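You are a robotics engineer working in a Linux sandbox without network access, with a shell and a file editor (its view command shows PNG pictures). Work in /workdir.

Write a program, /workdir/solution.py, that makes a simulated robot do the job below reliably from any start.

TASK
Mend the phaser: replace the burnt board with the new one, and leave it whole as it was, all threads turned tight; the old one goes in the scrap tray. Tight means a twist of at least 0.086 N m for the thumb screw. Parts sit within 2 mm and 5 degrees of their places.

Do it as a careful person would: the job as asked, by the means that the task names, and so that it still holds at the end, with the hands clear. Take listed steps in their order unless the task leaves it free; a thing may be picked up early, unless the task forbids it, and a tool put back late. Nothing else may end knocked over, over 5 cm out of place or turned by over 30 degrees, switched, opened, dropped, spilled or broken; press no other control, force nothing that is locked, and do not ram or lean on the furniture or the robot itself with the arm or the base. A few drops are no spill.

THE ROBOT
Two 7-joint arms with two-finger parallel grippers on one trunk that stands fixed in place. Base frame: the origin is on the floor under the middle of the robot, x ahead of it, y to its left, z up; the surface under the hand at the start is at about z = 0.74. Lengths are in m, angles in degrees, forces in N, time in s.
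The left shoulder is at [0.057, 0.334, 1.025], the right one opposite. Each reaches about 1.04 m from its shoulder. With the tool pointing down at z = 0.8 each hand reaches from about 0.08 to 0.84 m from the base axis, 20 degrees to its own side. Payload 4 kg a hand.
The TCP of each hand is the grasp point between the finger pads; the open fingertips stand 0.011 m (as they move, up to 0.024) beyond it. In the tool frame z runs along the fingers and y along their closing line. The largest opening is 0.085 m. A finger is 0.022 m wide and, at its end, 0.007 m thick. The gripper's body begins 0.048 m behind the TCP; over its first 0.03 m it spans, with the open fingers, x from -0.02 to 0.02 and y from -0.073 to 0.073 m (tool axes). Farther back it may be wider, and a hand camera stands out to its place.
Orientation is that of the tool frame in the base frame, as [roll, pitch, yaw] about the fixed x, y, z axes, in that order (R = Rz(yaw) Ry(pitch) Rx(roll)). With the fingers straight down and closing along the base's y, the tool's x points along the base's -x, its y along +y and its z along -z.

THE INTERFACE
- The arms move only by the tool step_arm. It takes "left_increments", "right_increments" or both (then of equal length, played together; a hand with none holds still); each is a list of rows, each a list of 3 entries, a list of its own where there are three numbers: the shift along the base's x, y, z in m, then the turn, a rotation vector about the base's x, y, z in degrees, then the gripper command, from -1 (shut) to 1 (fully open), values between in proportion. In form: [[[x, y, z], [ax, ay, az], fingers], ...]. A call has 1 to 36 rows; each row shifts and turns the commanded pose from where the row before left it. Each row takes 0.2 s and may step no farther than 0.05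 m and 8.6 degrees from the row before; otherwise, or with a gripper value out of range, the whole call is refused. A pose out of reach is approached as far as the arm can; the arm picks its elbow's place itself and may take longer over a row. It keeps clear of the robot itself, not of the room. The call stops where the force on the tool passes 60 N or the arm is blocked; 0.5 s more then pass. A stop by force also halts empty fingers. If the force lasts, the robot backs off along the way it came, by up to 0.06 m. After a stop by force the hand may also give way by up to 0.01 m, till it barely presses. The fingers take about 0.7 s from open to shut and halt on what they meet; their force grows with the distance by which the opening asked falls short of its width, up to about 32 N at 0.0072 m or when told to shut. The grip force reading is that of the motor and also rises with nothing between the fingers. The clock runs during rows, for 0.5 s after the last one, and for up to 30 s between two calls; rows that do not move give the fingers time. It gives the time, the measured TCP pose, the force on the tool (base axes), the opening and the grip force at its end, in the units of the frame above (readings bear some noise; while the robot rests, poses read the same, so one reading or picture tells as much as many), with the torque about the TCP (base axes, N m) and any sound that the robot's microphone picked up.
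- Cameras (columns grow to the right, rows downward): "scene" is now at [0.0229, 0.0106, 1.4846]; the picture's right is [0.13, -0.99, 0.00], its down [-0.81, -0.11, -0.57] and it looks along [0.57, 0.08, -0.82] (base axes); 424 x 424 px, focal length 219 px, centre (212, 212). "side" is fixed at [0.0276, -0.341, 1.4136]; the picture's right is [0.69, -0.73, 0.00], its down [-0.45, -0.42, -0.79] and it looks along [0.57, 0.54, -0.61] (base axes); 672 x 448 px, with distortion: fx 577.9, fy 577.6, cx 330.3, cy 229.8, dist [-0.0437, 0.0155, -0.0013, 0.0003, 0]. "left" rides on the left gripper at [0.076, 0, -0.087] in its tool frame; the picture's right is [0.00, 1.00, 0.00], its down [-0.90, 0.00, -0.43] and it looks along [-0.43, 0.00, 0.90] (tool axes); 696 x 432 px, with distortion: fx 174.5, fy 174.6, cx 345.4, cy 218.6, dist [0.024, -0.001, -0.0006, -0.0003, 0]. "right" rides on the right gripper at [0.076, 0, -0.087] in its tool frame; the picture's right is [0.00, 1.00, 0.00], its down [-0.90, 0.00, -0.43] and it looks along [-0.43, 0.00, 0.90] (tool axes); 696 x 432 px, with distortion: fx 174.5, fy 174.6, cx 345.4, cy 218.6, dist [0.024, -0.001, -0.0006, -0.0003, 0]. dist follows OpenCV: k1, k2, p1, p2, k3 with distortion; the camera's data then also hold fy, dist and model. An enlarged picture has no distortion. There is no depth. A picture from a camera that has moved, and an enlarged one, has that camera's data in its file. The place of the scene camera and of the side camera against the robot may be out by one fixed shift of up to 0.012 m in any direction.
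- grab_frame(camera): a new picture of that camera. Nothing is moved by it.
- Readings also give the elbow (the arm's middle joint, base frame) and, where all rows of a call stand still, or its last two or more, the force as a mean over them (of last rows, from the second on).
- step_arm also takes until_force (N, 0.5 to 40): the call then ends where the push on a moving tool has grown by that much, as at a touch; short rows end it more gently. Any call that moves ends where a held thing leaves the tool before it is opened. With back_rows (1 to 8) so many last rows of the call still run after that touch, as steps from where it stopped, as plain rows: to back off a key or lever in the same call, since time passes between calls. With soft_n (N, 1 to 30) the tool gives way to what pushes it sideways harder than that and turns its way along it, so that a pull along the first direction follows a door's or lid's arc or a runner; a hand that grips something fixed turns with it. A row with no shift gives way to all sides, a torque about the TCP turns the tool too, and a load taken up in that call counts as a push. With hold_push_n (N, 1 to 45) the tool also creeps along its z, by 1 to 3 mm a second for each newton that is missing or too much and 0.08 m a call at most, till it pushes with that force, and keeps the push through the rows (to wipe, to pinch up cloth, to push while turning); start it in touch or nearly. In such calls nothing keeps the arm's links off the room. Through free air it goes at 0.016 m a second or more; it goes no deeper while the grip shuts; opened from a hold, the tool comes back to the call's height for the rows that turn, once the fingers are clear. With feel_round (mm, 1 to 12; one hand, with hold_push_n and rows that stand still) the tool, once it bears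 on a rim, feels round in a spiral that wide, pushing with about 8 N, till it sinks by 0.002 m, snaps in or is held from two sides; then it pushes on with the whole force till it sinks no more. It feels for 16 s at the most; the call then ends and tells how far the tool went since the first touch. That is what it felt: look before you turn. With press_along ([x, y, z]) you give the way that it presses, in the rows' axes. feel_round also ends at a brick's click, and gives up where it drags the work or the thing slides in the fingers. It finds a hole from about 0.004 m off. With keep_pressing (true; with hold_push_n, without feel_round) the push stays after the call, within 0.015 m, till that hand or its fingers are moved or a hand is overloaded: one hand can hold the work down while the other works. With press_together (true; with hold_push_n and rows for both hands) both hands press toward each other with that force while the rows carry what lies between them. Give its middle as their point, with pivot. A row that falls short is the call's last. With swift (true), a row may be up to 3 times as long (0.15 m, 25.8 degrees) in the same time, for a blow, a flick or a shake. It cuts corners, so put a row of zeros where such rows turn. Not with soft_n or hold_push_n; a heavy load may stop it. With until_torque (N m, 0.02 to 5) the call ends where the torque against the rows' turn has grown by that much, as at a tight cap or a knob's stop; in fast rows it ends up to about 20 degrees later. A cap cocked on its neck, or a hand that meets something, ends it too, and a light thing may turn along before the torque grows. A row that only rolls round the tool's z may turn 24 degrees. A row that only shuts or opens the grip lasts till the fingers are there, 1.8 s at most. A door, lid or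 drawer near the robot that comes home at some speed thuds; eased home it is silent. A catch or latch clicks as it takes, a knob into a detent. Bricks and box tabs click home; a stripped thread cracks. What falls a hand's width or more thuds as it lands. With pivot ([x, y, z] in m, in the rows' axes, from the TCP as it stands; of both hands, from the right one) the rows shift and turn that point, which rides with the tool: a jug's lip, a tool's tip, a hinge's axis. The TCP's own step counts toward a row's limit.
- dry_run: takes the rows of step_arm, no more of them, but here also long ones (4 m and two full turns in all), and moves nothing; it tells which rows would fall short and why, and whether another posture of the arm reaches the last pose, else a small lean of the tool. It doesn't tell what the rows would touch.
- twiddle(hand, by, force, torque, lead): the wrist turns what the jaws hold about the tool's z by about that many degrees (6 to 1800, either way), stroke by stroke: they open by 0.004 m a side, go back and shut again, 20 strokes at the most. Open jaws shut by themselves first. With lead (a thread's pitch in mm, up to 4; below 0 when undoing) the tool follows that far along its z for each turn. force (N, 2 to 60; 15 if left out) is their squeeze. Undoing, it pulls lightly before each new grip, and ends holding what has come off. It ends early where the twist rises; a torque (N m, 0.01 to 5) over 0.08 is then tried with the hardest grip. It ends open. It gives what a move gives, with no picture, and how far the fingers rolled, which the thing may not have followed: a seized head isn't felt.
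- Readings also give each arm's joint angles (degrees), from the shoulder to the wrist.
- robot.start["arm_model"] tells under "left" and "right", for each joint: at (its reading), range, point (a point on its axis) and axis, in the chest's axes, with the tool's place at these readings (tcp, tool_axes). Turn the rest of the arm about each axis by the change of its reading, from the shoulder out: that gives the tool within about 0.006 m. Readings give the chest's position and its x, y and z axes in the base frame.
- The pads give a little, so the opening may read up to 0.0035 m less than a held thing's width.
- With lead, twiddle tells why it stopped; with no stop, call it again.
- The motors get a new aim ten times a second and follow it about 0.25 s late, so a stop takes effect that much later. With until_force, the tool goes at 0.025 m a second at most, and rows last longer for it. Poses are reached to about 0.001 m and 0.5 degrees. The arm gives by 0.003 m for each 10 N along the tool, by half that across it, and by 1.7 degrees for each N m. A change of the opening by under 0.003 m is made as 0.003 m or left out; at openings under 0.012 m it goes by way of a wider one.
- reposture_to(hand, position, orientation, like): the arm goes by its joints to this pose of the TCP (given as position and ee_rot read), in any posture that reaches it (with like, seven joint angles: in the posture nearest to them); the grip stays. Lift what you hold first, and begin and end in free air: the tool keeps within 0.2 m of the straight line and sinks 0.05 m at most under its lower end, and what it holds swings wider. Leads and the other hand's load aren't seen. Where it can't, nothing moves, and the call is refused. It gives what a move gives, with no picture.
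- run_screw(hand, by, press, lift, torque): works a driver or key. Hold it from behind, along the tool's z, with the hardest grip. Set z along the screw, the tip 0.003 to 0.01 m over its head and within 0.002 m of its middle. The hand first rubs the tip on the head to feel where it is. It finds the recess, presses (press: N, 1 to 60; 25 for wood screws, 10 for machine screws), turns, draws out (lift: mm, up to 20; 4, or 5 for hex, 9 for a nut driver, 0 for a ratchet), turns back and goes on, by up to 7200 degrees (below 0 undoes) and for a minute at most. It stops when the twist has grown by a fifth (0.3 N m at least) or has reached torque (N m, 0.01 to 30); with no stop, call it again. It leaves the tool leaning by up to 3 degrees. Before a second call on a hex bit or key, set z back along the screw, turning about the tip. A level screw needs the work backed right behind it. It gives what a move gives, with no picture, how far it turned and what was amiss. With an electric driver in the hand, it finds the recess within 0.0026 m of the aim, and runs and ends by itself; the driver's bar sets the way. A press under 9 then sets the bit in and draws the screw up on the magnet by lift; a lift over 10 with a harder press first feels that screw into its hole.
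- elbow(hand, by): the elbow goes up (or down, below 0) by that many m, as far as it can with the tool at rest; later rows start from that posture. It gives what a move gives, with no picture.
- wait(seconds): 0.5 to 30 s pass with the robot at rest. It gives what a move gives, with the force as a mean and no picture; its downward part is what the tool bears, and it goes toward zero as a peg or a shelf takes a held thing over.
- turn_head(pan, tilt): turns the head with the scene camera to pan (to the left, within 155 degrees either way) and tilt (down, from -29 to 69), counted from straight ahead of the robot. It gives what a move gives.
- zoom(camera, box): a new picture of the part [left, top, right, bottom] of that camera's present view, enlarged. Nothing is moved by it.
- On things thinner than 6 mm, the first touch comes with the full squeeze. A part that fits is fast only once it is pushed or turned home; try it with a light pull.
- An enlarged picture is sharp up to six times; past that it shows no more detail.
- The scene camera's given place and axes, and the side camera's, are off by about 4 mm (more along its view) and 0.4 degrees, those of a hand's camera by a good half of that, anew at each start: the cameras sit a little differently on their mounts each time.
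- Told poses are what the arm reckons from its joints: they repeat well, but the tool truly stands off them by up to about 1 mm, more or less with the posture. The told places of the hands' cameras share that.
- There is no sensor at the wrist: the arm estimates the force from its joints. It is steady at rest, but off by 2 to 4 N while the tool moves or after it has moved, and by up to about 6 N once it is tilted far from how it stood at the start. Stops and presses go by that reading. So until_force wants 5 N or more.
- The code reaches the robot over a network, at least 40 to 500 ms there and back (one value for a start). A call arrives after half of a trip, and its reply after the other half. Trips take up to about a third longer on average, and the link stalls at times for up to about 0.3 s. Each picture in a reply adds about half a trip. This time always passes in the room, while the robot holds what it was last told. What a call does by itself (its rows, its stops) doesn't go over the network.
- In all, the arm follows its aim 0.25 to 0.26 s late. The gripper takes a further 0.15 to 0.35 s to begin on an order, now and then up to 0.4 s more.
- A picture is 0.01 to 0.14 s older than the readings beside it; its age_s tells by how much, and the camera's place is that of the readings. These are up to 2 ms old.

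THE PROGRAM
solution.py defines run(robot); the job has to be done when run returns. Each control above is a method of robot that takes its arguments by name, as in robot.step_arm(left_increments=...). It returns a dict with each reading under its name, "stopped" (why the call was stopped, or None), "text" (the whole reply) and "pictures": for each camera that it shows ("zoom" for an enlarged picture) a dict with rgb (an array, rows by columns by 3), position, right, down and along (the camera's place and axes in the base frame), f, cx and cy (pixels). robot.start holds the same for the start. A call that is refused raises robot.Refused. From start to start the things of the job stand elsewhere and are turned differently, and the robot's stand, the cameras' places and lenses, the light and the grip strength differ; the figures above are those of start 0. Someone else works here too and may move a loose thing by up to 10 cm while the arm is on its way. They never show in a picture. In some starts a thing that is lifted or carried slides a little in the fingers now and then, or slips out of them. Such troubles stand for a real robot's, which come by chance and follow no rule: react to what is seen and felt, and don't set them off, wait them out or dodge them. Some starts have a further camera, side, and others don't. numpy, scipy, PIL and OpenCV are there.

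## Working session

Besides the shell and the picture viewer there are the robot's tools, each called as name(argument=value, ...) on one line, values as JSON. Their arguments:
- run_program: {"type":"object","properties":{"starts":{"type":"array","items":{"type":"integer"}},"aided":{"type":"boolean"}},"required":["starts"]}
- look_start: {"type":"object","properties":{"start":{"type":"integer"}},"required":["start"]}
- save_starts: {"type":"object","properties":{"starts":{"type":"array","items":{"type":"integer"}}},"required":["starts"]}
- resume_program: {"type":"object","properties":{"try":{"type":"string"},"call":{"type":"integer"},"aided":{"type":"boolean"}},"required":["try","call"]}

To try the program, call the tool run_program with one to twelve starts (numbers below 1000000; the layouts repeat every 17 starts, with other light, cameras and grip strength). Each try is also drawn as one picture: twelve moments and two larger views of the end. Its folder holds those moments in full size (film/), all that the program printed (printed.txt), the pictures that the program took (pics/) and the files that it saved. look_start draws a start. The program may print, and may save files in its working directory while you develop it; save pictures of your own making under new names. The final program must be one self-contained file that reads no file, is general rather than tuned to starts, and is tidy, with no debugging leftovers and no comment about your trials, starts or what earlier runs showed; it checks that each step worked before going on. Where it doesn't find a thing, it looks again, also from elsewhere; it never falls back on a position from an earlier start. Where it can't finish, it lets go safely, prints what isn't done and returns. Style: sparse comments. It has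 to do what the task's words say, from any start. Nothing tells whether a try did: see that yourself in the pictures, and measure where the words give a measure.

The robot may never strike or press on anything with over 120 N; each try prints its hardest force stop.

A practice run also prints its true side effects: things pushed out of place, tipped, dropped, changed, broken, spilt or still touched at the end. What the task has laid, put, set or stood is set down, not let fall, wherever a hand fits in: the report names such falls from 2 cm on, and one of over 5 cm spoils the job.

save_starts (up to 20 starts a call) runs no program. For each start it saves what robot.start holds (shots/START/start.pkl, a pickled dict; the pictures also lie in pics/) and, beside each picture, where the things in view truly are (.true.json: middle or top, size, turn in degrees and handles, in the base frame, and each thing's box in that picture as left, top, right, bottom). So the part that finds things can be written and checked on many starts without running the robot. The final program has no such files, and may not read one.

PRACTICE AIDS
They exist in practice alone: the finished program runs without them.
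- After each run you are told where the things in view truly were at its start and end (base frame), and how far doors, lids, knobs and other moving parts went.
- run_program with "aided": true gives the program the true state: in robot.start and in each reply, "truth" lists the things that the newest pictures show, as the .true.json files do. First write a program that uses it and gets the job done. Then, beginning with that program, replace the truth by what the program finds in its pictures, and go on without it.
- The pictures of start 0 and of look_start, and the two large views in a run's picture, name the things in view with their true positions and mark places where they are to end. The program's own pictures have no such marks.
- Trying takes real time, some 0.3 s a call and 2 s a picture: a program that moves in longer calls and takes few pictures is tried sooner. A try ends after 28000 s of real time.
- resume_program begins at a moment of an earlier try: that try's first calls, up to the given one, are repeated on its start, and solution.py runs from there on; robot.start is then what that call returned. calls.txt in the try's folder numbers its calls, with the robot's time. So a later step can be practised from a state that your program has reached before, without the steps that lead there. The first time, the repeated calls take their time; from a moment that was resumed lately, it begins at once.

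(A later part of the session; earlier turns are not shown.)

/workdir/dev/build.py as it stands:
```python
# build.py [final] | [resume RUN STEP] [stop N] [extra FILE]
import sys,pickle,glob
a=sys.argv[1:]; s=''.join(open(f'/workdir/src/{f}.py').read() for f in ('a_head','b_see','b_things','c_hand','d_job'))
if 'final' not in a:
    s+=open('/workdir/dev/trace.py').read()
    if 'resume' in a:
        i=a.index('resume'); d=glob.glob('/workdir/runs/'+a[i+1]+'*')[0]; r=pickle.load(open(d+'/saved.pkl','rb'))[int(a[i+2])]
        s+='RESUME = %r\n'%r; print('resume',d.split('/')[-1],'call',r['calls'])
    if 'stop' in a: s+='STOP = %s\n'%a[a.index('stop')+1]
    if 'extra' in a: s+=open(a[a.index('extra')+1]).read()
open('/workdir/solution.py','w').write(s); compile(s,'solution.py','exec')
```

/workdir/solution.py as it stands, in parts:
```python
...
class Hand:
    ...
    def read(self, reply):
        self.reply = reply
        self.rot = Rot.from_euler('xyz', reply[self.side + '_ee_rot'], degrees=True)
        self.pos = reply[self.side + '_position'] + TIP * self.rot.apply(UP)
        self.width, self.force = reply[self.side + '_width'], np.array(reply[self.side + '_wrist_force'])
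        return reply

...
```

run_program(starts=[118,120,121,122,123,124,125,126,127,128,129,130])

```text
start 118: the program ran to its end; ended at 907 s after 349 calls; force stops 0; side effects: none; picture: runs/082_start118/film.png
truly, at the start (base frame, m): back plate middle [0.55, -0.01, 0.813], turned -90.0 degrees; new board middle [0.43, 0.026, 0.752], turned 76.0 degrees; thumb screw middle [0.55, 0.043, 0.813], turned -90.0 degrees; thumb screw middle [0.55, -0.063, 0.813], turned -90.0 degrees; scrap top [0.612, -0.193, 0.744], turned -90.0 degrees; screw block middle [0.505, -0.18, 0.749], turned -90.0 degrees; pole piece middle [0.532, -0.296, 0.759], turned -90.0 degrees; pole piece middle [0.568, -0.296, 0.759], turned -90.0 degrees; pole piece middle [0.532, -0.328, 0.759], turned -90.0 degrees; scrap tray middle [0.612, -0.193, 0.751], turned -90.0 degrees; pole piece middle [0.568, -0.328, 0.759], turned -90.0 degrees; phaser pedal middle [0.55, -0.01, 0.783], turned -90.0 degrees; pole piece middle [0.532, -0.36, 0.759], turned -90.0 degrees; pole block middle [0.55, -0.344, 0.748], turned -90.0 degrees; pole piece middle [0.568, -0.36, 0.759], turned -90.0 degrees; pole piece middle [0.532, -0.392, 0.759], turned -90.0 degrees
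truly, at the end (base frame, m): back plate middle [0.55, -0.011, 0.813], turned -90.0 degrees; new board middle [0.549, 0.003, 0.792], turned -90.0 degrees; thumb screw middle [0.549, 0.042, 0.813], turned 64.0 degrees; thumb screw middle [0.549, -0.063, 0.813], turned 44.0 degrees; burnt board middle [0.609, -0.193, 0.756], turned -90.0 degrees; scrap top [0.612, -0.193, 0.744], turned -90.0 degrees; pole piece middle [0.532, -0.36, 0.759], turned -90.0 degrees; bone top nut middle [0.515, 0.401, 0.753], turned 0.0 degrees; pole piece middle [0.532, -0.328, 0.759], turned -90.0 degrees; pole piece middle [0.532, -0.392, 0.759], turned -90.0 degrees; bush nut middle [0.495, 0.449, 0.752], turned -39.0 degrees; pole piece middle [0.532, -0.296, 0.759], turned -90.0 degrees; bush washer middle [0.533, 0.449, 0.757], turned -90.0 degrees; bush nut middle [0.495, 0.491, 0.752], turned -56.0 degrees; pole piece middle [0.568, -0.36, 0.759], turned -90.0 degrees; pole block middle [0.55, -0.344, 0.748], turned -90.0 degrees
ran through at 907 s

start 120: the program ran to its end; ended at 935 s after 363 calls; force stops 0; side effects: none; picture: runs/082_start120/film.png
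truly, at the start (base frame, m): back plate middle [0.65, -0.06, 0.813], turned -90.0 degrees; new board middle [0.7, 0.105, 0.752], turned -19.0 degrees; thumb screw middle [0.65, -0.007, 0.813], turned -90.0 degrees; thumb screw middle [0.65, -0.112, 0.813], turned -90.0 degrees; scrap top [0.712, -0.243, 0.744], turned -90.0 degrees; screw block middle [0.605, -0.23, 0.749], turned -90.0 degrees; pole piece middle [0.632, -0.346, 0.759], turned -90.0 degrees; pole piece middle [0.632, -0.378, 0.759], turned -90.0 degrees; pole piece middle [0.668, -0.346, 0.759], turned -90.0 degrees; phaser pedal middle [0.65, -0.06, 0.783], turned -90.0 degrees; pole piece middle [0.632, -0.41, 0.759], turned -90.0 degrees; pole piece middle [0.668, -0.378, 0.759], turned -90.0 degrees; pole block middle [0.65, -0.394, 0.748], turned -90.0 degrees; scrap tray middle [0.712, -0.243, 0.751], turned -90.0 degrees; pole piece middle [0.668, -0.41, 0.759], turned -90.0 degrees; pole piece middle [0.632, -0.442, 0.759], turned -90.0 degrees
truly, at the end (base frame, m): back plate middle [0.65, -0.059, 0.813], turned -90.0 degrees; new board middle [0.65, -0.045, 0.792], turned -89.0 degrees; thumb screw middle [0.65, -0.007, 0.813], turned 50.0 degrees; thumb screw middle [0.65, -0.112, 0.813], turned 47.0 degrees; burnt board middle [0.711, -0.242, 0.756], turned -90.0 degrees; scrap top [0.713, -0.243, 0.744], turned -90.0 degrees; ukulele neck middle [0.51, 0.548, 0.767], turned -90.0 degrees; neck stand middle [0.51, 0.532, 0.748], turned -90.0 degrees; bush nut middle [0.595, 0.399, 0.752], turned -39.0 degrees; bush nut middle [0.595, 0.441, 0.752], turned -56.0 degrees; bone top nut middle [0.615, 0.351, 0.753], turned 0.0 degrees; pole piece middle [0.632, -0.346, 0.759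], turned -90.0 degrees; pole piece middle [0.632, -0.378, 0.759], turned -90.0 degrees; bush nut middle [0.595, 0.483, 0.752], turned -73.0 degrees; pole piece middle [0.632, -0.41, 0.759], turned -90.0 degrees; bush washer middle [0.633, 0.399, 0.757], turned -90.0 degrees
ran through at 935 s

start 121: the program ran to its end; ended at 896 s after 368 calls; force stops 0; side effects: none; picture: runs/082_start121/film.png
truly, at the start (base frame, m): back plate middle [0.55, -0.06, 0.813], turned -90.0 degrees; new board middle [0.309, 0.004, 0.752], turned -45.0 degrees; thumb screw middle [0.55, -0.007, 0.813], turned -90.0 degrees; thumb screw middle [0.55, -0.112, 0.813], turned -90.0 degrees; scrap top [0.612, -0.243, 0.744], turned -90.0 degrees; pole piece middle [0.532, -0.346, 0.759], turned -90.0 degrees; pole piece middle [0.532, -0.378, 0.759], turned -90.0 degrees; screw block middle [0.505, -0.23, 0.749], turned -90.0 degrees; pole piece middle [0.568, -0.346, 0.759], turned -90.0 degrees; pole piece middle [0.532, -0.41, 0.759], turned -90.0 degrees; pole piece middle [0.568, -0.378, 0.759], turned -90.0 degrees; pole piece middle [0.568, -0.41, 0.759], turned -90.0 degrees; pole block middle [0.55, -0.394, 0.748], turned -90.0 degrees; pole piece middle [0.532, -0.442, 0.759], turned -90.0 degrees; pole piece middle [0.568, -0.442, 0.759], turned -90.0 degrees; scrap tray middle [0.612, -0.243, 0.751], turned -90.0 degrees
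truly, at the end (base frame, m): back plate middle [0.55, -0.059, 0.813], turned -89.0 degrees; new board middle [0.55, -0.045, 0.792], turned -89.0 degrees; thumb screw middle [0.549, -0.007, 0.813], turned 37.0 degrees; thumb screw middle [0.551, -0.112, 0.813], turned 47.0 degrees; burnt board middle [0.61, -0.241, 0.756], turned -90.0 degrees; scrap top [0.612, -0.243, 0.744], turned -90.0 degrees; bush nut middle [0.495, 0.399, 0.752], turned -39.0 degrees; bone top nut middle [0.515, 0.351, 0.753], turned 0.0 degrees; bush nut middle [0.495, 0.441, 0.752], turned -56.0 degrees; pole piece middle [0.532, -0.346, 0.759], turned -90.0 degrees; pole piece middle [0.532, -0.378, 0.759], turned -90.0 degrees; ukulele neck middle [0.41, 0.548, 0.767], turned -90.0 degrees; pole piece middle [0.532, -0.41, 0.759], turned -90.0 degrees; bush washer middle [0.533, 0.399, 0.757], turned -90.0 degrees; pole piece middle [0.532, -0.442, 0.759], turned -90.0 degrees; bush nut middle [0.495, 0.483, 0.752], turned -73.0 degrees
ran through at 896 s

start 122: the program ran to its end; ended at 920 s after 370 calls; force stops 0; side effects: none; picture: runs/082_start122/film.png
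truly, at the start (base frame, m): back plate middle [0.6, -0.01, 0.813], turned -90.0 degrees; new board middle [0.663, 0.225, 0.752], turned -143.0 degrees; thumb screw middle [0.6, 0.043, 0.813], turned -90.0 degrees; thumb screw middle [0.6, -0.062, 0.813], turned -90.0 degrees; scrap top [0.662, -0.193, 0.744], turned -90.0 degrees; phaser pedal middle [0.6, -0.01, 0.783], turned -90.0 degrees; bone top nut middle [0.565, 0.401, 0.753], turned 0.0 degrees; screw block middle [0.555, -0.18, 0.749], turned -90.0 degrees; bush nut middle [0.545, 0.449, 0.752], turned -39.0 degrees; bush washer middle [0.583, 0.449, 0.757], turned -90.0 degrees; pole piece middle [0.582, -0.296, 0.759], turned -90.0 degrees; bush nut middle [0.545, 0.491, 0.752], turned -56.0 degrees; bush washer middle [0.583, 0.491, 0.757], turned -90.0 degrees; fittings board middle [0.565, 0.485, 0.748], turned -90.0 degrees; pole piece middle [0.582, -0.328, 0.759], turned -90.0 degrees; pole piece middle [0.618, -0.296, 0.759], turned -90.0 degrees
truly, at the end (base frame, m): back plate middle [0.6, -0.01, 0.813], turned -90.0 degrees; new board middle [0.6, 0.004, 0.792], turned -90.0 degrees; thumb screw middle [0.599, 0.043, 0.813], turned 44.0 degrees; thumb screw middle [0.6, -0.062, 0.813], turned 30.0 degrees; burnt board middle [0.661, -0.192, 0.756], turned -90.0 degrees; scrap top [0.662, -0.193, 0.744], turned -90.0 degrees; bush nut middle [0.545, 0.449, 0.752], turned -39.0 degrees; bone top nut middle [0.565, 0.401, 0.753], turned 0.0 degrees; pole piece middle [0.582, -0.36, 0.759], turned -90.0 degrees; pole piece middle [0.582, -0.328, 0.759], turned -90.0 degrees; pole piece middle [0.582, -0.392, 0.759], turned -90.0 degrees; pole piece middle [0.582, -0.296, 0.759], turned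 -90.0 degrees; bush nut middle [0.545, 0.491, 0.752], turned -56.0 degrees; ukulele neck middle [0.46, 0.598, 0.767], turned -90.0 degrees; bush washer middle [0.583, 0.449, 0.757], turned -90.0 degrees; pole block middle [0.6, -0.344, 0.748], turned -90.0 degrees
ran through at 920 s

start 123: the program ran to its end; ended at 1020 s after 386 calls; force stops 0; side effects: none; picture: runs/082_start123/film.png
truly, at the start (base frame, m): back plate middle [0.7, -0.06, 0.813], turned -90.0 degrees; new board middle [0.589, 0.098, 0.752], turned 140.0 degrees; thumb screw middle [0.7, -0.007, 0.813], turned -90.0 degrees; thumb screw middle [0.7, -0.112, 0.813], turned -90.0 degrees; scrap top [0.762, -0.243, 0.744], turned -90.0 degrees; screw block middle [0.655, -0.23, 0.749], turned -90.0 degrees; phaser pedal middle [0.7, -0.06, 0.783], turned -90.0 degrees; bone top nut middle [0.665, 0.351, 0.753], turned 0.0 degrees; pole piece middle [0.682, -0.346, 0.759], turned -90.0 degrees; bush nut middle [0.645, 0.399, 0.752], turned -39.0 degrees
truly, at the end (base frame, m): back plate middle [0.7, -0.059, 0.813], turned -90.0 degrees; new board middle [0.7, -0.045, 0.792], turned -90.0 degrees; thumb screw middle [0.699, -0.007, 0.813], turned 55.0 degrees; thumb screw middle [0.7, -0.112, 0.813], turned 47.0 degrees; burnt board middle [0.76, -0.243, 0.756], turned -84.0 degrees; scrap top [0.763, -0.243, 0.744], turned -90.0 degrees; ukulele neck middle [0.56, 0.548, 0.767], turned -90.0 degrees; neck stand middle [0.56, 0.532, 0.748], turned -90.0 degrees; bush nut middle [0.645, 0.399, 0.752], turned -39.0 degrees; bush nut middle [0.645, 0.441, 0.752], turned -56.0 degrees; bone top nut middle [0.665, 0.351, 0.753], turned 0.0 degrees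; bush nut middle [0.645, 0.483, 0.752], turned -73.0 degrees; pole piece middle [0.682, -0.346, 0.759], turned -90.0 degrees; pole piece middle [0.682, -0.378, 0.759], turned -90.0 degrees; pole piece middle [0.682, -0.41, 0.759], turned -90.0 degrees; bush washer middle [0.683, 0.399, 0.757], turned -90.0 degrees
ran through at 1020 s

start 124: the program ran to its end; ended at 940 s after 358 calls; force stops 0; side effects: none; picture: runs/082_start124/film.png
truly, at the start (base frame, m): back plate middle [0.55, -0.01, 0.813], turned -90.0 degrees; new board middle [0.44, 0.178, 0.752], turned -11.0 degrees; thumb screw middle [0.55, 0.043, 0.813], turned -90.0 degrees; thumb screw middle [0.55, -0.063, 0.813], turned -90.0 degrees; scrap top [0.612, -0.193, 0.744], turned -90.0 degrees; bone top nut middle [0.515, 0.401, 0.753], turned 0.0 degrees; bush washer middle [0.533, 0.449, 0.757], turned -90.0 degrees; phaser pedal middle [0.55, -0.01, 0.783], turned -90.0 degrees; bush nut middle [0.495, 0.449, 0.752], turned -39.0 degrees; screw block middle [0.505, -0.18, 0.749], turned -90.0 degrees; bush washer middle [0.533, 0.491, 0.757], turned -90.0 degrees; bush nut middle [0.495, 0.491, 0.752], turned -56.0 degrees; fittings board middle [0.515, 0.485, 0.748], turned -90.0 degrees; pole piece middle [0.532, -0.296, 0.759], turned -90.0 degrees; pole piece middle [0.568, -0.296, 0.759], turned -90.0 degrees; pole piece middle [0.532, -0.328, 0.759], turned -90.0 degrees
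truly, at the end (base frame, m): back plate middle [0.549, -0.009, 0.813], turned -90.0 degrees; new board middle [0.55, 0.004, 0.792], turned -90.0 degrees; thumb screw middle [0.549, 0.043, 0.813], turned 49.0 degrees; thumb screw middle [0.55, -0.062, 0.813], turned 36.0 degrees; burnt board middle [0.609, -0.193, 0.756], turned -89.0 degrees; scrap top [0.612, -0.193, 0.744], turned -90.0 degrees; pole piece middle [0.532, -0.36, 0.759], turned -90.0 degrees; bone top nut middle [0.515, 0.401, 0.753], turned 0.0 degrees; pole piece middle [0.532, -0.392, 0.759], turned -90.0 degrees; pole piece middle [0.532, -0.328, 0.759], turned -90.0 degrees; bush nut middle [0.495, 0.449, 0.752], turned -39.0 degrees; pole piece middle [0.532, -0.296, 0.759], turned -90.0 degrees; bush washer middle [0.533, 0.449, 0.757], turned -90.0 degrees; bush nut middle [0.495, 0.491, 0.752], turned -56.0 degrees; pole piece middle [0.568, -0.36, 0.759], turned -90.0 degrees; pole block middle [0.55, -0.344, 0.748], turned -90.0 degrees
ran through at 940 s

start 125: the program ran to its end; ended at 1021 s after 349 calls; force stops 0; side effects: none; picture: runs/082_start125/film.png
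truly, at the start (base frame, m): back plate middle [0.65, 0.04, 0.813], turned -90.0 degrees; new board middle [0.488, 0.09, 0.752], turned 104.0 degrees; thumb screw middle [0.65, 0.093, 0.813], turned -90.0 degrees; thumb screw middle [0.65, -0.013, 0.813], turned -90.0 degrees; scrap top [0.712, -0.143, 0.744], turned -90.0 degrees; screw block middle [0.605, -0.13, 0.749], turned -90.0 degrees; pole piece middle [0.632, -0.246, 0.759], turned -90.0 degrees; pole piece middle [0.632, -0.278, 0.759], turned -90.0 degrees; pole piece middle [0.668, -0.246, 0.759], turned -90.0 degrees; pole piece middle [0.632, -0.31, 0.759], turned -90.0 degrees; pole piece middle [0.668, -0.278, 0.759], turned -90.0 degrees; pole block middle [0.65, -0.294, 0.748], turned -90.0 degrees; pole piece middle [0.632, -0.342, 0.759], turned -90.0 degrees; pole piece middle [0.668, -0.31, 0.759], turned -90.0 degrees; pole piece middle [0.668, -0.342, 0.759], turned -90.0 degrees; scrap tray middle [0.712, -0.143, 0.751], turned -90.0 degrees
truly, at the end (base frame, m): back plate middle [0.649, 0.039, 0.813], turned -90.0 degrees; new board middle [0.65, 0.054, 0.792], turned -90.0 degrees; thumb screw middle [0.649, 0.092, 0.813], turned 149.0 degrees; thumb screw middle [0.65, -0.013, 0.813], turned 39.0 degrees; burnt board middle [0.71, -0.143, 0.756], turned -91.0 degrees; scrap top [0.712, -0.143, 0.744], turned -90.0 degrees; pole piece middle [0.632, -0.342, 0.759], turned -90.0 degrees; pole piece middle [0.632, -0.31, 0.759], turned -90.0 degrees; bone top nut middle [0.615, 0.451, 0.753], turned 0.0 degrees; bush nut middle [0.595, 0.499, 0.752], turned -39.0 degrees; pole piece middle [0.632, -0.278, 0.759], turned -90.0 degrees; pole piece middle [0.632, -0.246, 0.759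], turned -90.0 degrees; bush nut middle [0.595, 0.541, 0.752], turned -56.0 degrees; pole piece middle [0.668, -0.342, 0.759], turned -90.0 degrees; bush washer middle [0.633, 0.499, 0.757], turned -90.0 degrees; pole block middle [0.65, -0.294, 0.748], turned -90.0 degrees
ran through at 1021 s

start 126: the program ran to its end; ended at 895 s after 355 calls; force stops 0; side effects: none; picture: runs/082_start126/film.png
truly, at the start (base frame, m): back plate middle [0.55, -0.01, 0.813], turned -90.0 degrees; new board middle [0.391, 0.035, 0.752], turned 162.0 degrees; thumb screw middle [0.55, 0.043, 0.813], turned -90.0 degrees; thumb screw middle [0.55, -0.063, 0.813], turned -90.0 degrees; scrap top [0.612, -0.193, 0.744], turned -90.0 degrees; phaser pedal middle [0.55, -0.01, 0.783], turned -90.0 degrees; screw block middle [0.505, -0.18, 0.749], turned -90.0 degrees; pole piece middle [0.532, -0.296, 0.759], turned -90.0 degrees; pole piece middle [0.532, -0.328, 0.759], turned -90.0 degrees; bone top nut middle [0.515, 0.401, 0.753], turned 0.0 degrees; pole piece middle [0.568, -0.296, 0.759], turned -90.0 degrees; pole piece middle [0.532, -0.36, 0.759], turned -90.0 degrees; pole piece middle [0.568, -0.328, 0.759], turned -90.0 degrees; pole block middle [0.55, -0.344, 0.748], turned -90.0 degrees; pole piece middle [0.532, -0.392, 0.759], turned -90.0 degrees; pole piece middle [0.568, -0.36, 0.759], turned -90.0 degrees
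truly, at the end (base frame, m): back plate middle [0.55, -0.011, 0.813], turned -90.0 degrees; new board middle [0.549, 0.004, 0.792], turned -91.0 degrees; thumb screw middle [0.549, 0.042, 0.813], turned 67.0 degrees; thumb screw middle [0.549, -0.063, 0.813], turned 45.0 degrees; burnt board middle [0.611, -0.193, 0.756], turned -90.0 degrees; scrap top [0.612, -0.193, 0.744], turned -90.0 degrees; bone top nut middle [0.515, 0.401, 0.753], turned 0.0 degrees; pole piece middle [0.532, -0.36, 0.759], turned -90.0 degrees; bush nut middle [0.495, 0.449, 0.752], turned -39.0 degrees; pole piece middle [0.532, -0.328, 0.759], turned -90.0 degrees; pole piece middle [0.532, -0.392, 0.759], turned -90.0 degrees; pole piece middle [0.532, -0.296, 0.759], turned -90.0 degrees; bush washer middle [0.533, 0.449, 0.757], turned -90.0 degrees; bush nut middle [0.495, 0.491, 0.752], turned -56.0 degrees; pole piece middle [0.568, -0.36, 0.759], turned -90.0 degrees; pole block middle [0.55, -0.344, 0.748], turned -90.0 degrees
ran through at 895 s

start 127: the program ran to its end; ended at 966 s after 360 calls; force stops 0; side effects: none; picture: runs/082_start127/film.png
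truly, at the start (base frame, m): back plate middle [0.55, -0.11, 0.813], turned -90.0 degrees; new board middle [0.425, -0.056, 0.752], turned 94.0 degrees; thumb screw middle [0.55, -0.057, 0.813], turned -90.0 degrees; thumb screw middle [0.55, -0.162, 0.813], turned -90.0 degrees; scrap top [0.612, -0.293, 0.744], turned -90.0 degrees; pole piece middle [0.532, -0.396, 0.759], turned -90.0 degrees; pole piece middle [0.532, -0.428, 0.759], turned -90.0 degrees; pole piece middle [0.532, -0.46, 0.759], turned -90.0 degrees; pole piece middle [0.568, -0.396, 0.759], turned -90.0 degrees; pole piece middle [0.568, -0.428, 0.759], turned -90.0 degrees; pole piece middle [0.532, -0.492, 0.759], turned -90.0 degrees; pole piece middle [0.568, -0.46, 0.759], turned -90.0 degrees; pole block middle [0.55, -0.444, 0.748], turned -90.0 degrees; pole piece middle [0.568, -0.492, 0.759], turned -90.0 degrees; screw block middle [0.505, -0.28, 0.749], turned -90.0 degrees; maple spacer middle [0.636, -0.448, 0.754], turned -90.0 degrees
truly, at the end (base frame, m): back plate middle [0.55, -0.109, 0.813], turned -90.0 degrees; new board middle [0.55, -0.095, 0.792], turned -89.0 degrees; thumb screw middle [0.549, -0.057, 0.813], turned 42.0 degrees; thumb screw middle [0.55, -0.162, 0.813], turned 46.0 degrees; burnt board middle [0.609, -0.293, 0.756], turned -90.0 degrees; scrap top [0.612, -0.293, 0.744], turned -90.0 degrees; ukulele neck middle [0.41, 0.498, 0.767], turned -90.0 degrees; bush nut middle [0.495, 0.349, 0.752], turned -39.0 degrees; bush nut middle [0.495, 0.391, 0.752], turned -56.0 degrees; neck stand middle [0.41, 0.482, 0.748], turned -90.0 degrees; bush nut middle [0.495, 0.433, 0.752], turned -73.0 degrees; bone top nut middle [0.515, 0.301, 0.753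], turned 0.0 degrees; bush washer middle [0.533, 0.349, 0.757], turned -90.0 degrees; pole piece middle [0.532, -0.396, 0.759], turned -90.0 degrees; bush washer middle [0.533, 0.391, 0.757], turned -90.0 degrees; fittings board middle [0.515, 0.385, 0.748], turned -90.0 degrees
ran through at 966 s

start 128: the program ran to its end; ended at 955 s after 360 calls; force stops 0; side effects: none; picture: runs/082_start128/film.png
truly, at the start (base frame, m): back plate middle [0.7, -0.11, 0.813], turned -90.0 degrees; new board middle [0.602, 0.044, 0.752], turned 147.0 degrees; thumb screw middle [0.7, -0.057, 0.813], turned -90.0 degrees; thumb screw middle [0.7, -0.162, 0.813], turned -90.0 degrees; scrap top [0.762, -0.293, 0.744], turned -90.0 degrees; screw block middle [0.655, -0.28, 0.749], turned -90.0 degrees; pole piece middle [0.682, -0.396, 0.759], turned -90.0 degrees; pole piece middle [0.682, -0.428, 0.759], turned -90.0 degrees; pole piece middle [0.682, -0.46, 0.759], turned -90.0 degrees; pole piece middle [0.718, -0.396, 0.759], turned -90.0 degrees; pole piece middle [0.718, -0.428, 0.759], turned -90.0 degrees; pole piece middle [0.682, -0.492, 0.759], turned -90.0 degrees; pole block middle [0.7, -0.444, 0.748], turned -90.0 degrees; pole piece middle [0.718, -0.46, 0.759], turned -90.0 degrees; pole piece middle [0.718, -0.492, 0.759], turned -90.0 degrees; scrap tray middle [0.762, -0.293, 0.751], turned -90.0 degrees
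truly, at the end (base frame, m): back plate middle [0.7, -0.111, 0.813], turned -90.0 degrees; new board middle [0.699, -0.096, 0.792], turned -90.0 degrees; thumb screw middle [0.7, -0.058, 0.813], turned 66.0 degrees; thumb screw middle [0.7, -0.163, 0.813], turned 43.0 degrees; burnt board middle [0.76, -0.292, 0.756], turned -90.0 degrees; scrap top [0.763, -0.293, 0.744], turned -90.0 degrees; ukulele neck middle [0.56, 0.498, 0.767], turned -90.0 degrees; neck stand middle [0.56, 0.482, 0.748], turned -90.0 degrees; bush nut middle [0.645, 0.349, 0.752], turned -39.0 degrees; bush nut middle [0.645, 0.391, 0.752], turned -56.0 degrees; bush nut middle [0.645, 0.433, 0.752], turned -73.0 degrees; bush nut middle [0.645, 0.475, 0.752], turned -90.0 degrees; screw block middle [0.655, -0.28, 0.749], turned -90.0 degrees; bone top nut middle [0.665, 0.301, 0.753], turned 0.0 degrees; fittings board middle [0.665, 0.385, 0.748], turned -90.0 degrees; pole piece middle [0.682, -0.396, 0.759], turned -90.0 degrees
ran through at 955 s

start 129: the program ran to its end; ended at 930 s after 363 calls; force stops 0; side effects: none; picture: runs/082_start129/film.png
truly, at the start (base frame, m): back plate middle [0.7, -0.06, 0.813], turned -90.0 degrees; new board middle [0.716, 0.142, 0.752], turned -166.0 degrees; thumb screw middle [0.7, -0.007, 0.813], turned -90.0 degrees; thumb screw middle [0.7, -0.113, 0.813], turned -90.0 degrees; scrap top [0.762, -0.243, 0.744], turned -90.0 degrees; phaser pedal middle [0.7, -0.06, 0.783], turned -90.0 degrees; bone top nut middle [0.665, 0.351, 0.753], turned 0.0 degrees; bush nut middle [0.645, 0.399, 0.752], turned -39.0 degrees; bush washer middle [0.683, 0.399, 0.757], turned -90.0 degrees; bush nut middle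 [0.645, 0.441, 0.752], turned -56.0 degrees; fittings board middle [0.665, 0.435, 0.748], turned -90.0 degrees; bush washer middle [0.683, 0.441, 0.757], turned -90.0 degrees; screw block middle [0.655, -0.23, 0.749], turned -90.0 degrees
truly, at the end (base frame, m): back plate middle [0.699, -0.06, 0.813], turned -90.0 degrees; new board middle [0.7, -0.046, 0.792], turned -89.0 degrees; thumb screw middle [0.7, -0.007, 0.813], turned 49.0 degrees; thumb screw middle [0.7, -0.112, 0.813], turned 34.0 degrees; burnt board middle [0.76, -0.243, 0.756], turned -90.0 degrees; scrap top [0.762, -0.243, 0.744], turned -90.0 degrees; ukulele neck middle [0.56, 0.548, 0.767], turned -90.0 degrees; neck stand middle [0.56, 0.532, 0.748], turned -90.0 degrees; bush nut middle [0.645, 0.399, 0.752], turned -39.0 degrees; bush nut middle [0.645, 0.441, 0.752], turned -56.0 degrees; bone top nut middle [0.665, 0.351, 0.753], turned 0.0 degrees; bush nut middle [0.645, 0.483, 0.752], turned -73.0 degrees; pole piece middle [0.682, -0.346, 0.759], turned -90.0 degrees; pole piece middle [0.682, -0.378, 0.759], turned -90.0 degrees; pole piece middle [0.682, -0.41, 0.759], turned -90.0 degrees; bush washer middle [0.683, 0.399, 0.757], turned -90.0 degrees
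ran through at 930 s

start 130: the program ran to its end; ended at 967 s after 383 calls; force stops 0; side effects: none; picture: runs/082_start130/film.png
truly, at the start (base frame, m): back plate middle [0.55, -0.06, 0.813], turned -90.0 degrees; new board middle [0.363, 0.048, 0.752], turned -108.0 degrees; thumb screw middle [0.55, -0.007, 0.813], turned -90.0 degrees; thumb screw middle [0.55, -0.112, 0.813], turned -90.0 degrees; scrap top [0.612, -0.243, 0.744], turned -90.0 degrees; pole piece middle [0.532, -0.346, 0.759], turned -90.0 degrees; pole piece middle [0.532, -0.378, 0.759], turned -90.0 degrees; pole piece middle [0.532, -0.41, 0.759], turned -90.0 degrees; pole piece middle [0.568, -0.346, 0.759], turned -90.0 degrees; pole piece middle [0.568, -0.378, 0.759], turned -90.0 degrees; pole piece middle [0.568, -0.41, 0.759], turned -90.0 degrees; pole piece middle [0.532, -0.442, 0.759], turned -90.0 degrees; pole block middle [0.55, -0.394, 0.748], turned -90.0 degrees; pole piece middle [0.568, -0.442, 0.759], turned -90.0 degrees; phaser pedal middle [0.55, -0.06, 0.783], turned -90.0 degrees; maple spacer middle [0.636, -0.398, 0.754], turned -90.0 degrees
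truly, at the end (base frame, m): back plate middle [0.55, -0.06, 0.813], turned -90.0 degrees; new board middle [0.55, -0.046, 0.792], turned -91.0 degrees; thumb screw middle [0.549, -0.007, 0.813], turned 63.0 degrees; thumb screw middle [0.55, -0.112, 0.813], turned 49.0 degrees; burnt board middle [0.61, -0.243, 0.756], turned -84.0 degrees; scrap top [0.612, -0.243, 0.744], turned -90.0 degrees; bush nut middle [0.495, 0.399, 0.752], turned -39.0 degrees; bone top nut middle [0.515, 0.351, 0.753], turned 0.0 degrees; bush nut middle [0.495, 0.441, 0.752], turned -56.0 degrees; pole piece middle [0.532, -0.346, 0.759], turned -90.0 degrees; pole piece middle [0.532, -0.378, 0.759], turned -90.0 degrees; ukulele neck middle [0.41, 0.548, 0.767], turned -90.0 degrees; pole piece middle [0.532, -0.41, 0.759], turned -90.0 degrees; bush washer middle [0.533, 0.399, 0.757], turned -90.0 degrees; pole piece middle [0.532, -0.442, 0.759], turned -90.0 degrees; bush nut middle [0.495, 0.483, 0.752], turned -73.0 degrees
ran through at 967 s
```

```bash
cd /workdir; python dev/dg.py 082; grep -h "twiddle\|'by'" runs/082_start125/log.txt | cut -c1-330 | tail -12
```

```text
082_start118 probes 0.2 0.3 -1.1 -0.9 (0.3) -0.3 -0.6 -0.2 | 
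082_start120 probes 0.3 0.3 -1.1 -1.0 (0.1) -0.4 -0.4 -0.6 | 
082_start121 probes 0.6 0.5 -0.7 -0.9 (0.4) -0.1 -0.4 -0.5 | s6 pick x0 False; s6 again
082_start122 probes 0.4 0.5 -0.9 -1.0 (-0.2) 0.0 -0.5 -0.6 | s5 slid [1.7, 0.4, 0.0, 0.0]
082_start123 probes 0.7 0.1 -1.0 -0.9 (0.3) 0.0 -0.4 -0.4 | s5 LOST in fit_new_board (new board <634.2 38.5 838.2 y-76.1>); s5 retrieve; s5 again
082_start124 probes -0.2 0.3 -0.9 -0.7 (0.2) 0.3 -0.5 -0.5 | 
082_start125 probes 0.2 0.5 -0.9 -0.9 (0.1) 0.2 -0.5 -0.5 | 
082_start126 probes 0.5 0.3 -0.9 -0.8 (-0.0) -0.1 -0.8 -0.5 | 
082_start127 probes 0.4 -0.0 -1.1 -1.1 (0.2) -0.1 -0.5 -0.5 | s0 home r [35, 27, 72, 85, -25, 86, -143] UNTWISTED [-78, 25, -99, 104, 25, 81, 154]
082_start128 probes 0.9 0.7 -1.4 -1.4 (0.1) -0.6 -0.8 -0.8 | s0 home r [40, 28, 67, 85, -26, 84, -152] UNTWISTED [-78, 25, -99, 104, 25, 81, 154]
082_start129 probes 0.1 -0.0 -0.7 -0.8 (0.5) 0.2 -0.4 -0.5 | 
082_start130 probes 0.5 0.3 -0.7 -1.0 (0.3) 0.3 -0.5 -0.3 | s0 home r [37, 29, 66, 85, -26, 83, -151] UNTWISTED [-78, 25, -99, 104, 25, 81, 154]; s3 LOST in set_down (back plate <475.2 -66.8 837.2 y-0.3>); s3 retrieve; s3 lay_out; s3 retrieve; s3 again
  193 #57    * r {'hand': 'right', 'by': -720, 'lead': -0.7} [650.3 -12.1 822.3] [-179.8, 0.0, -159.8] F [0.9, 0.6, -2.7] w 0.0168 fingers rolled: -200.0 | strokes: 2 | stopped: it has come off its thread and is still held
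  339 #92    * l {'hand': 'left', 'by': -720, 'lead': -0.7} [651.   92.5 823.1] [179.9, 0.3, 160.3] F [0.4, 0.1, -0.3] w 0.0168 fingers rolled: -250.0 | strokes: 2 | stopped: it has come off its thread and is still held
  756 #270    * l {'hand': 'left', 'by': 720, 'lead': 0.7, 'torque': 0.15} [649.6  92.1 813.3] [-179.7, -0.2, -66.6] F [0.8, -0.1, 0.4] w 0.0252 fingers rolled: 301.0 | strokes: 4 | stopped: the twist at the wrist rose to the torque asked for
  774 #276    * l {'hand': 'left', 'by': 720, 'lead': 0.7, 'torque': 0.15} [650.3  93.6 813.6] [-179.9, -0.1, -72.6] F [1.3, -0.2, 0.8] w 0.0252 fingers rolled: 2.0 | strokes: 2 | stopped: the twist at the wrist rose to the torque asked for
  793 #282    * l {'hand': 'left', 'by': 720, 'lead': 0.7, 'torque': 0.15} [650.4  93.4 813.4] [180.0, -0.1, -78.0] F [1.3, 0.1, 1.5] w 0.0252 fingers rolled: 2.0 | strokes: 2 | stopped: the twist at the wrist rose to the torque asked for
  962 #326    * r {'hand': 'right', 'by': 720, 'lead': 0.7, 'torque': 0.15} [649.4 -12.1 814.6] [179.9, -0.1, 33.8] F [1.3, 0.1, -0.4] w 0.0252 fingers rolled: 279.0 | strokes: 4 | stopped: the twist at the wrist rose to the torque asked for
  980 #332    * r {'hand': 'right', 'by': 720, 'lead': 0.7, 'torque': 0.15} [651.1 -11.8 813.8] [-180.0, -0.3, 27.2] F [0.8, -1.2, -0.8] w 0.0252 fingers rolled: 2.0 | strokes: 2 | stopped: the twist at the wrist rose to the torque asked for
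  996 #336    * r {'hand': 'right', 'by': 720, 'lead': 0.7, 'torque': 0.15} [650.8 -12.  814.1] [-179.9, -0.3, 22.1] F [2.9, -0.7, -2.2] w 0.0252 fingers rolled: 2.0 | strokes: 2 | stopped: the twist at the wrist rose to the torque asked for
```

```bash
cd /workdir && d=$(ls -d runs/*start87); echo $d; grep -h "'by'\|=== STEP\|PROBED\|over goal thum" $d/log.txt | cut -c1-250
```

```text
runs/070_start87 runs/071_start87 runs/072_start87 runs/073_start87
    3 #4  === STEP 0 finding the parts
   42 #25    PROBED 0.4 l z 820.5 lean [-0.   0.2] [17, 66, -64, 57, 56, 83, 113]
   72 #40    PROBED -0.9 r z 820.5 lean [ 0.2 -0.1] [2, 57, -57, 76, 48, 72, 118]
   72 #40  === STEP 1 undoing the right screw
  190 #60   * r {'hand': 'right', 'by': -720, 'lead': -0.7} [ 550.9 -111.3  819.8] [-179.8, -0.3, -139.7] F [0.0, -1.7, -0.7] w 0.0168 fingers rolled: -220.0 | strokes: 2 | stopped: it has come off its thread and is still held
  212 #74     over goal thum -2.0
  214 #76  === STEP 2 undoing the left screw
  342 #96   * r {'hand': 'right', 'by': -720, 'lead': -0.7} [549.3  -9.6 822.6] [179.4, -0.3, -130.0] F [0.4, -1.2, 0.3] w 0.0165 fingers rolled: -230.0 | strokes: 2 | stopped: it has come off its thread and is still held
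  361 #108     over goal thum 0.0
  364 #110  === STEP 3 taking the plate off
  400 #129  === STEP 4 scrapping the burnt board
  461 #160  === STEP 5 fitting the new board
  577 #224   PROBED -1.2 r z 804.0 lean [ 0.  -0.3] [1, 65, -69, 76, 60, 78, 112]
  588 #229   PROBED -1.0 r z 804.0 lean [0.  0.1] [1, 65, -69, 75, 60, 78, 112]
  588 #229  === STEP 6 putting the plate on
  636 #258   PROBED -0.5 r z 820.5 lean [-0.1 -0.2] [-1, 63, -69, 76, 58, 78, 113]
  640 #261  === STEP 7 tightening the left screw
  676 #285     over goal thum 0.2
  794 #299    * r {'hand': 'right', 'by': 720, 'lead': 0.7, 'torque': 0.15} [551.3  -5.7 818.8] [179.6, 0.1, 24.5] F [0.9, -0.7, 0.2] w 0.0252 fingers rolled: 289.0 | strokes: 4 | stopped: the twist at the wrist rose to the torque asked for
  808 #302    * r {'hand': 'right', 'by': 720, 'lead': 0.7, 'torque': 0.15} [551.3  -5.6 813.7] [179.5, 0.1, 20.3] F [-0.8, -1.8, -0.9] w 0.0252 fingers rolled: 2.0 | strokes: 2 | stopped: the twist at the wrist rose to the torque asked for
  827 #308    * r {'hand': 'right', 'by': 720, 'lead': 0.7, 'torque': 0.15} [551.3  -5.9 813.8] [179.5, 0.1, 16.1] F [0.0, -0.4, 0.3] w 0.0252 fingers rolled: 2.0 | strokes: 2 | stopped: the twist at the wrist rose to the torque asked for
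  844 #317   PROBED -0.3 r z 825.0 lean [ 0.2 -0. ] [11, 57, -50, 69, 42, 72, 120]
  844 #317  === STEP 8 tightening the right screw
  879 #341     over goal thum -0.1
  994 #355    * r {'hand': 'right', 'by': 720, 'lead': 0.7, 'torque': 0.15} [ 551.4 -111.4  818. ] [179.9, 0.5, -27.8] F [0.4, -2.0, 1.0] w 0.0252 fingers rolled: 283.0 | strokes: 5 | stopped: the twist at the wrist rose to the torque asked for
 1008 #358    * r {'hand': 'right', 'by': 720, 'lead': 0.7, 'torque': 0.15} [ 551.1 -111.3  813.4] [-179.9, 0.5, -34.1] F [0.1, -2.2, 2.0] w 0.0252 fingers rolled: 2.0 | strokes: 2 | stopped: the twist at the wrist rose to the torque asked for
 1027 #364    * r {'hand': 'right', 'by': 720, 'lead': 0.7, 'torque': 0.15} [ 550.9 -111.3  813.2] [-179.9, 0.4, -37.9] F [1.2, -1.6, -0.4] w 0.0252 fingers rolled: 2.0 | strokes: 2 | stopped: the twist at the wrist rose to the torque asked for
 1044 #373   PROBED -0.5 r z 825.0 lean [0.2 0.2] [-6, 56, -61, 81, 50, 72, 120]grep: runs/070_start87: Is a directory
grep: runs/071_start87: Is a directory
grep: runs/072_start87: Is a directory
```

```bash
cd /workdir && for d in runs/082_start12[0-4] runs/082_start126; do echo $d; grep -h "'by'" $d/log.txt | sed -E 's/.*hand.: .(l|r)[a-z]*., .by.: (-?[0-9]+).*fingers rolled: ([-0-9.]+) \| strokes: ([0-9]+) \| stopped: (.{0,22}).*/\1 \2 \3 \4/' | tr '\n' ';'; echo; done
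```

```text
runs/082_start120
r -720 -210.0 2;r -720 -200.0 2;r 720 305.0 4;r 720 2.0 2;r 720 2.0 2;r 720 299.0 4;r 720 2.0 2;r 720 2.0 2;
runs/082_start121
r -720 -220.0 2;r -720 -230.0 2;r 720 289.0 4;r 720 2.0 2;r 720 2.0 2;r 720 283.0 5;r 720 2.0 2;r 720 2.0 2;
runs/082_start122
r -720 -220.0 2;r -720 -210.0 2;r 720 305.0 4;r 720 2.0 2;r 720 2.0 2;r 720 289.0 4;r 720 2.0 2;r 720 2.0 2;
runs/082_start123
r -720 -190.0 2;r -720 -190.0 2;r 720 295.0 4;r 720 2.0 2;r 720 2.0 2;r 720 296.0 4;r 720 2.0 2;r 720 2.0 2;
runs/082_start124
r -720 -230.0 2;r -720 -220.0 2;r 720 305.0 4;r 720 2.0 2;r 720 2.0 2;r 720 299.0 4;r 720 2.0 2;r 720 2.0 2;
runs/082_start126
r -720 -230.0 2;r -720 -230.0 2;r 720 279.0 4;r 720 2.0 2;r 720 2.0 2;r 720 299.0 4;r 720 2.0 2;r 720 2.0 2;
```

```bash
cd /workdir && python dev/build.py final && python - <<'E'
import ast,re,collections
s=open('/workdir/solution.py').read(); t=ast.parse(s)
words=collections.Counter(re.findall(r'[A-Za-z_]\w*',s))
names=set()
for n in ast.walk(t):
    if isinstance(n,(ast.FunctionDef,ast.ClassDef)): names.add(n.name)
    if isinstance(n,ast.Name) and isinstance(n.ctx,ast.Store): names.add(n.id)
    if isinstance(n,ast.Attribute) and isinstance(n.ctx,ast.Store): names.add(n.attr)
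    if isinstance(n,ast.arg): names.add(n.arg)
print('once:',[n for n in names if words[n]<2])
for f in ast.walk(t):
    if isinstance(f,ast.FunctionDef):
        st={n.id for n in ast.walk(f) if isinstance(n,ast.Name) and isinstance(n.ctx,ast.Store)}|{a.arg for a in f.args.args}
        ld={n.id for n in ast.walk(f) if isinstance(n,ast.Name) and isinstance(n.ctx,ast.Load)}
        u=st-ld-{'_','self'}
        if u: print(f.name,u)
L=s.split('\n'); print(len(L),'lines; longest',max(map(len,L)),'; over 130:',sum(len(l)>130 for l in L))
print('doc',sum(1 for f in ast.walk(t) if isinstance(f,(ast.FunctionDef,ast.ClassDef)) and ast.get_docstring(f)),'of',sum(isinstance(f,(ast.FunctionDef,ast.ClassDef)) for f in ast.walk(t)),'comments',sum('#' in l for l in L))
for l in L:
    if len(l)>130: print(len(l),l.strip()[:100])
E
python dev/build.py
```

```text
once: ['run']
1408 lines; longest 145 ; over 130: 4
doc 89 of 145 comments 20
139 points += [[side * width / 2, y + t, z, side, 0, facing] for t in np.arange(corner - length / 2, len
138 points += [[t, y + side * length / 2, z, 0, side, facing] for t in np.arange(corner - width / 2, wid
131 rough = max((align(view, BOARD, rough._replace(yaw=yaw), 0.004, 4, 0) for yaw in range(-90, 90, 9)),
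145 return View(picture, self.camera_offset + self.rot.apply(self.camera_shift), (self.pos - TIP * self.
```

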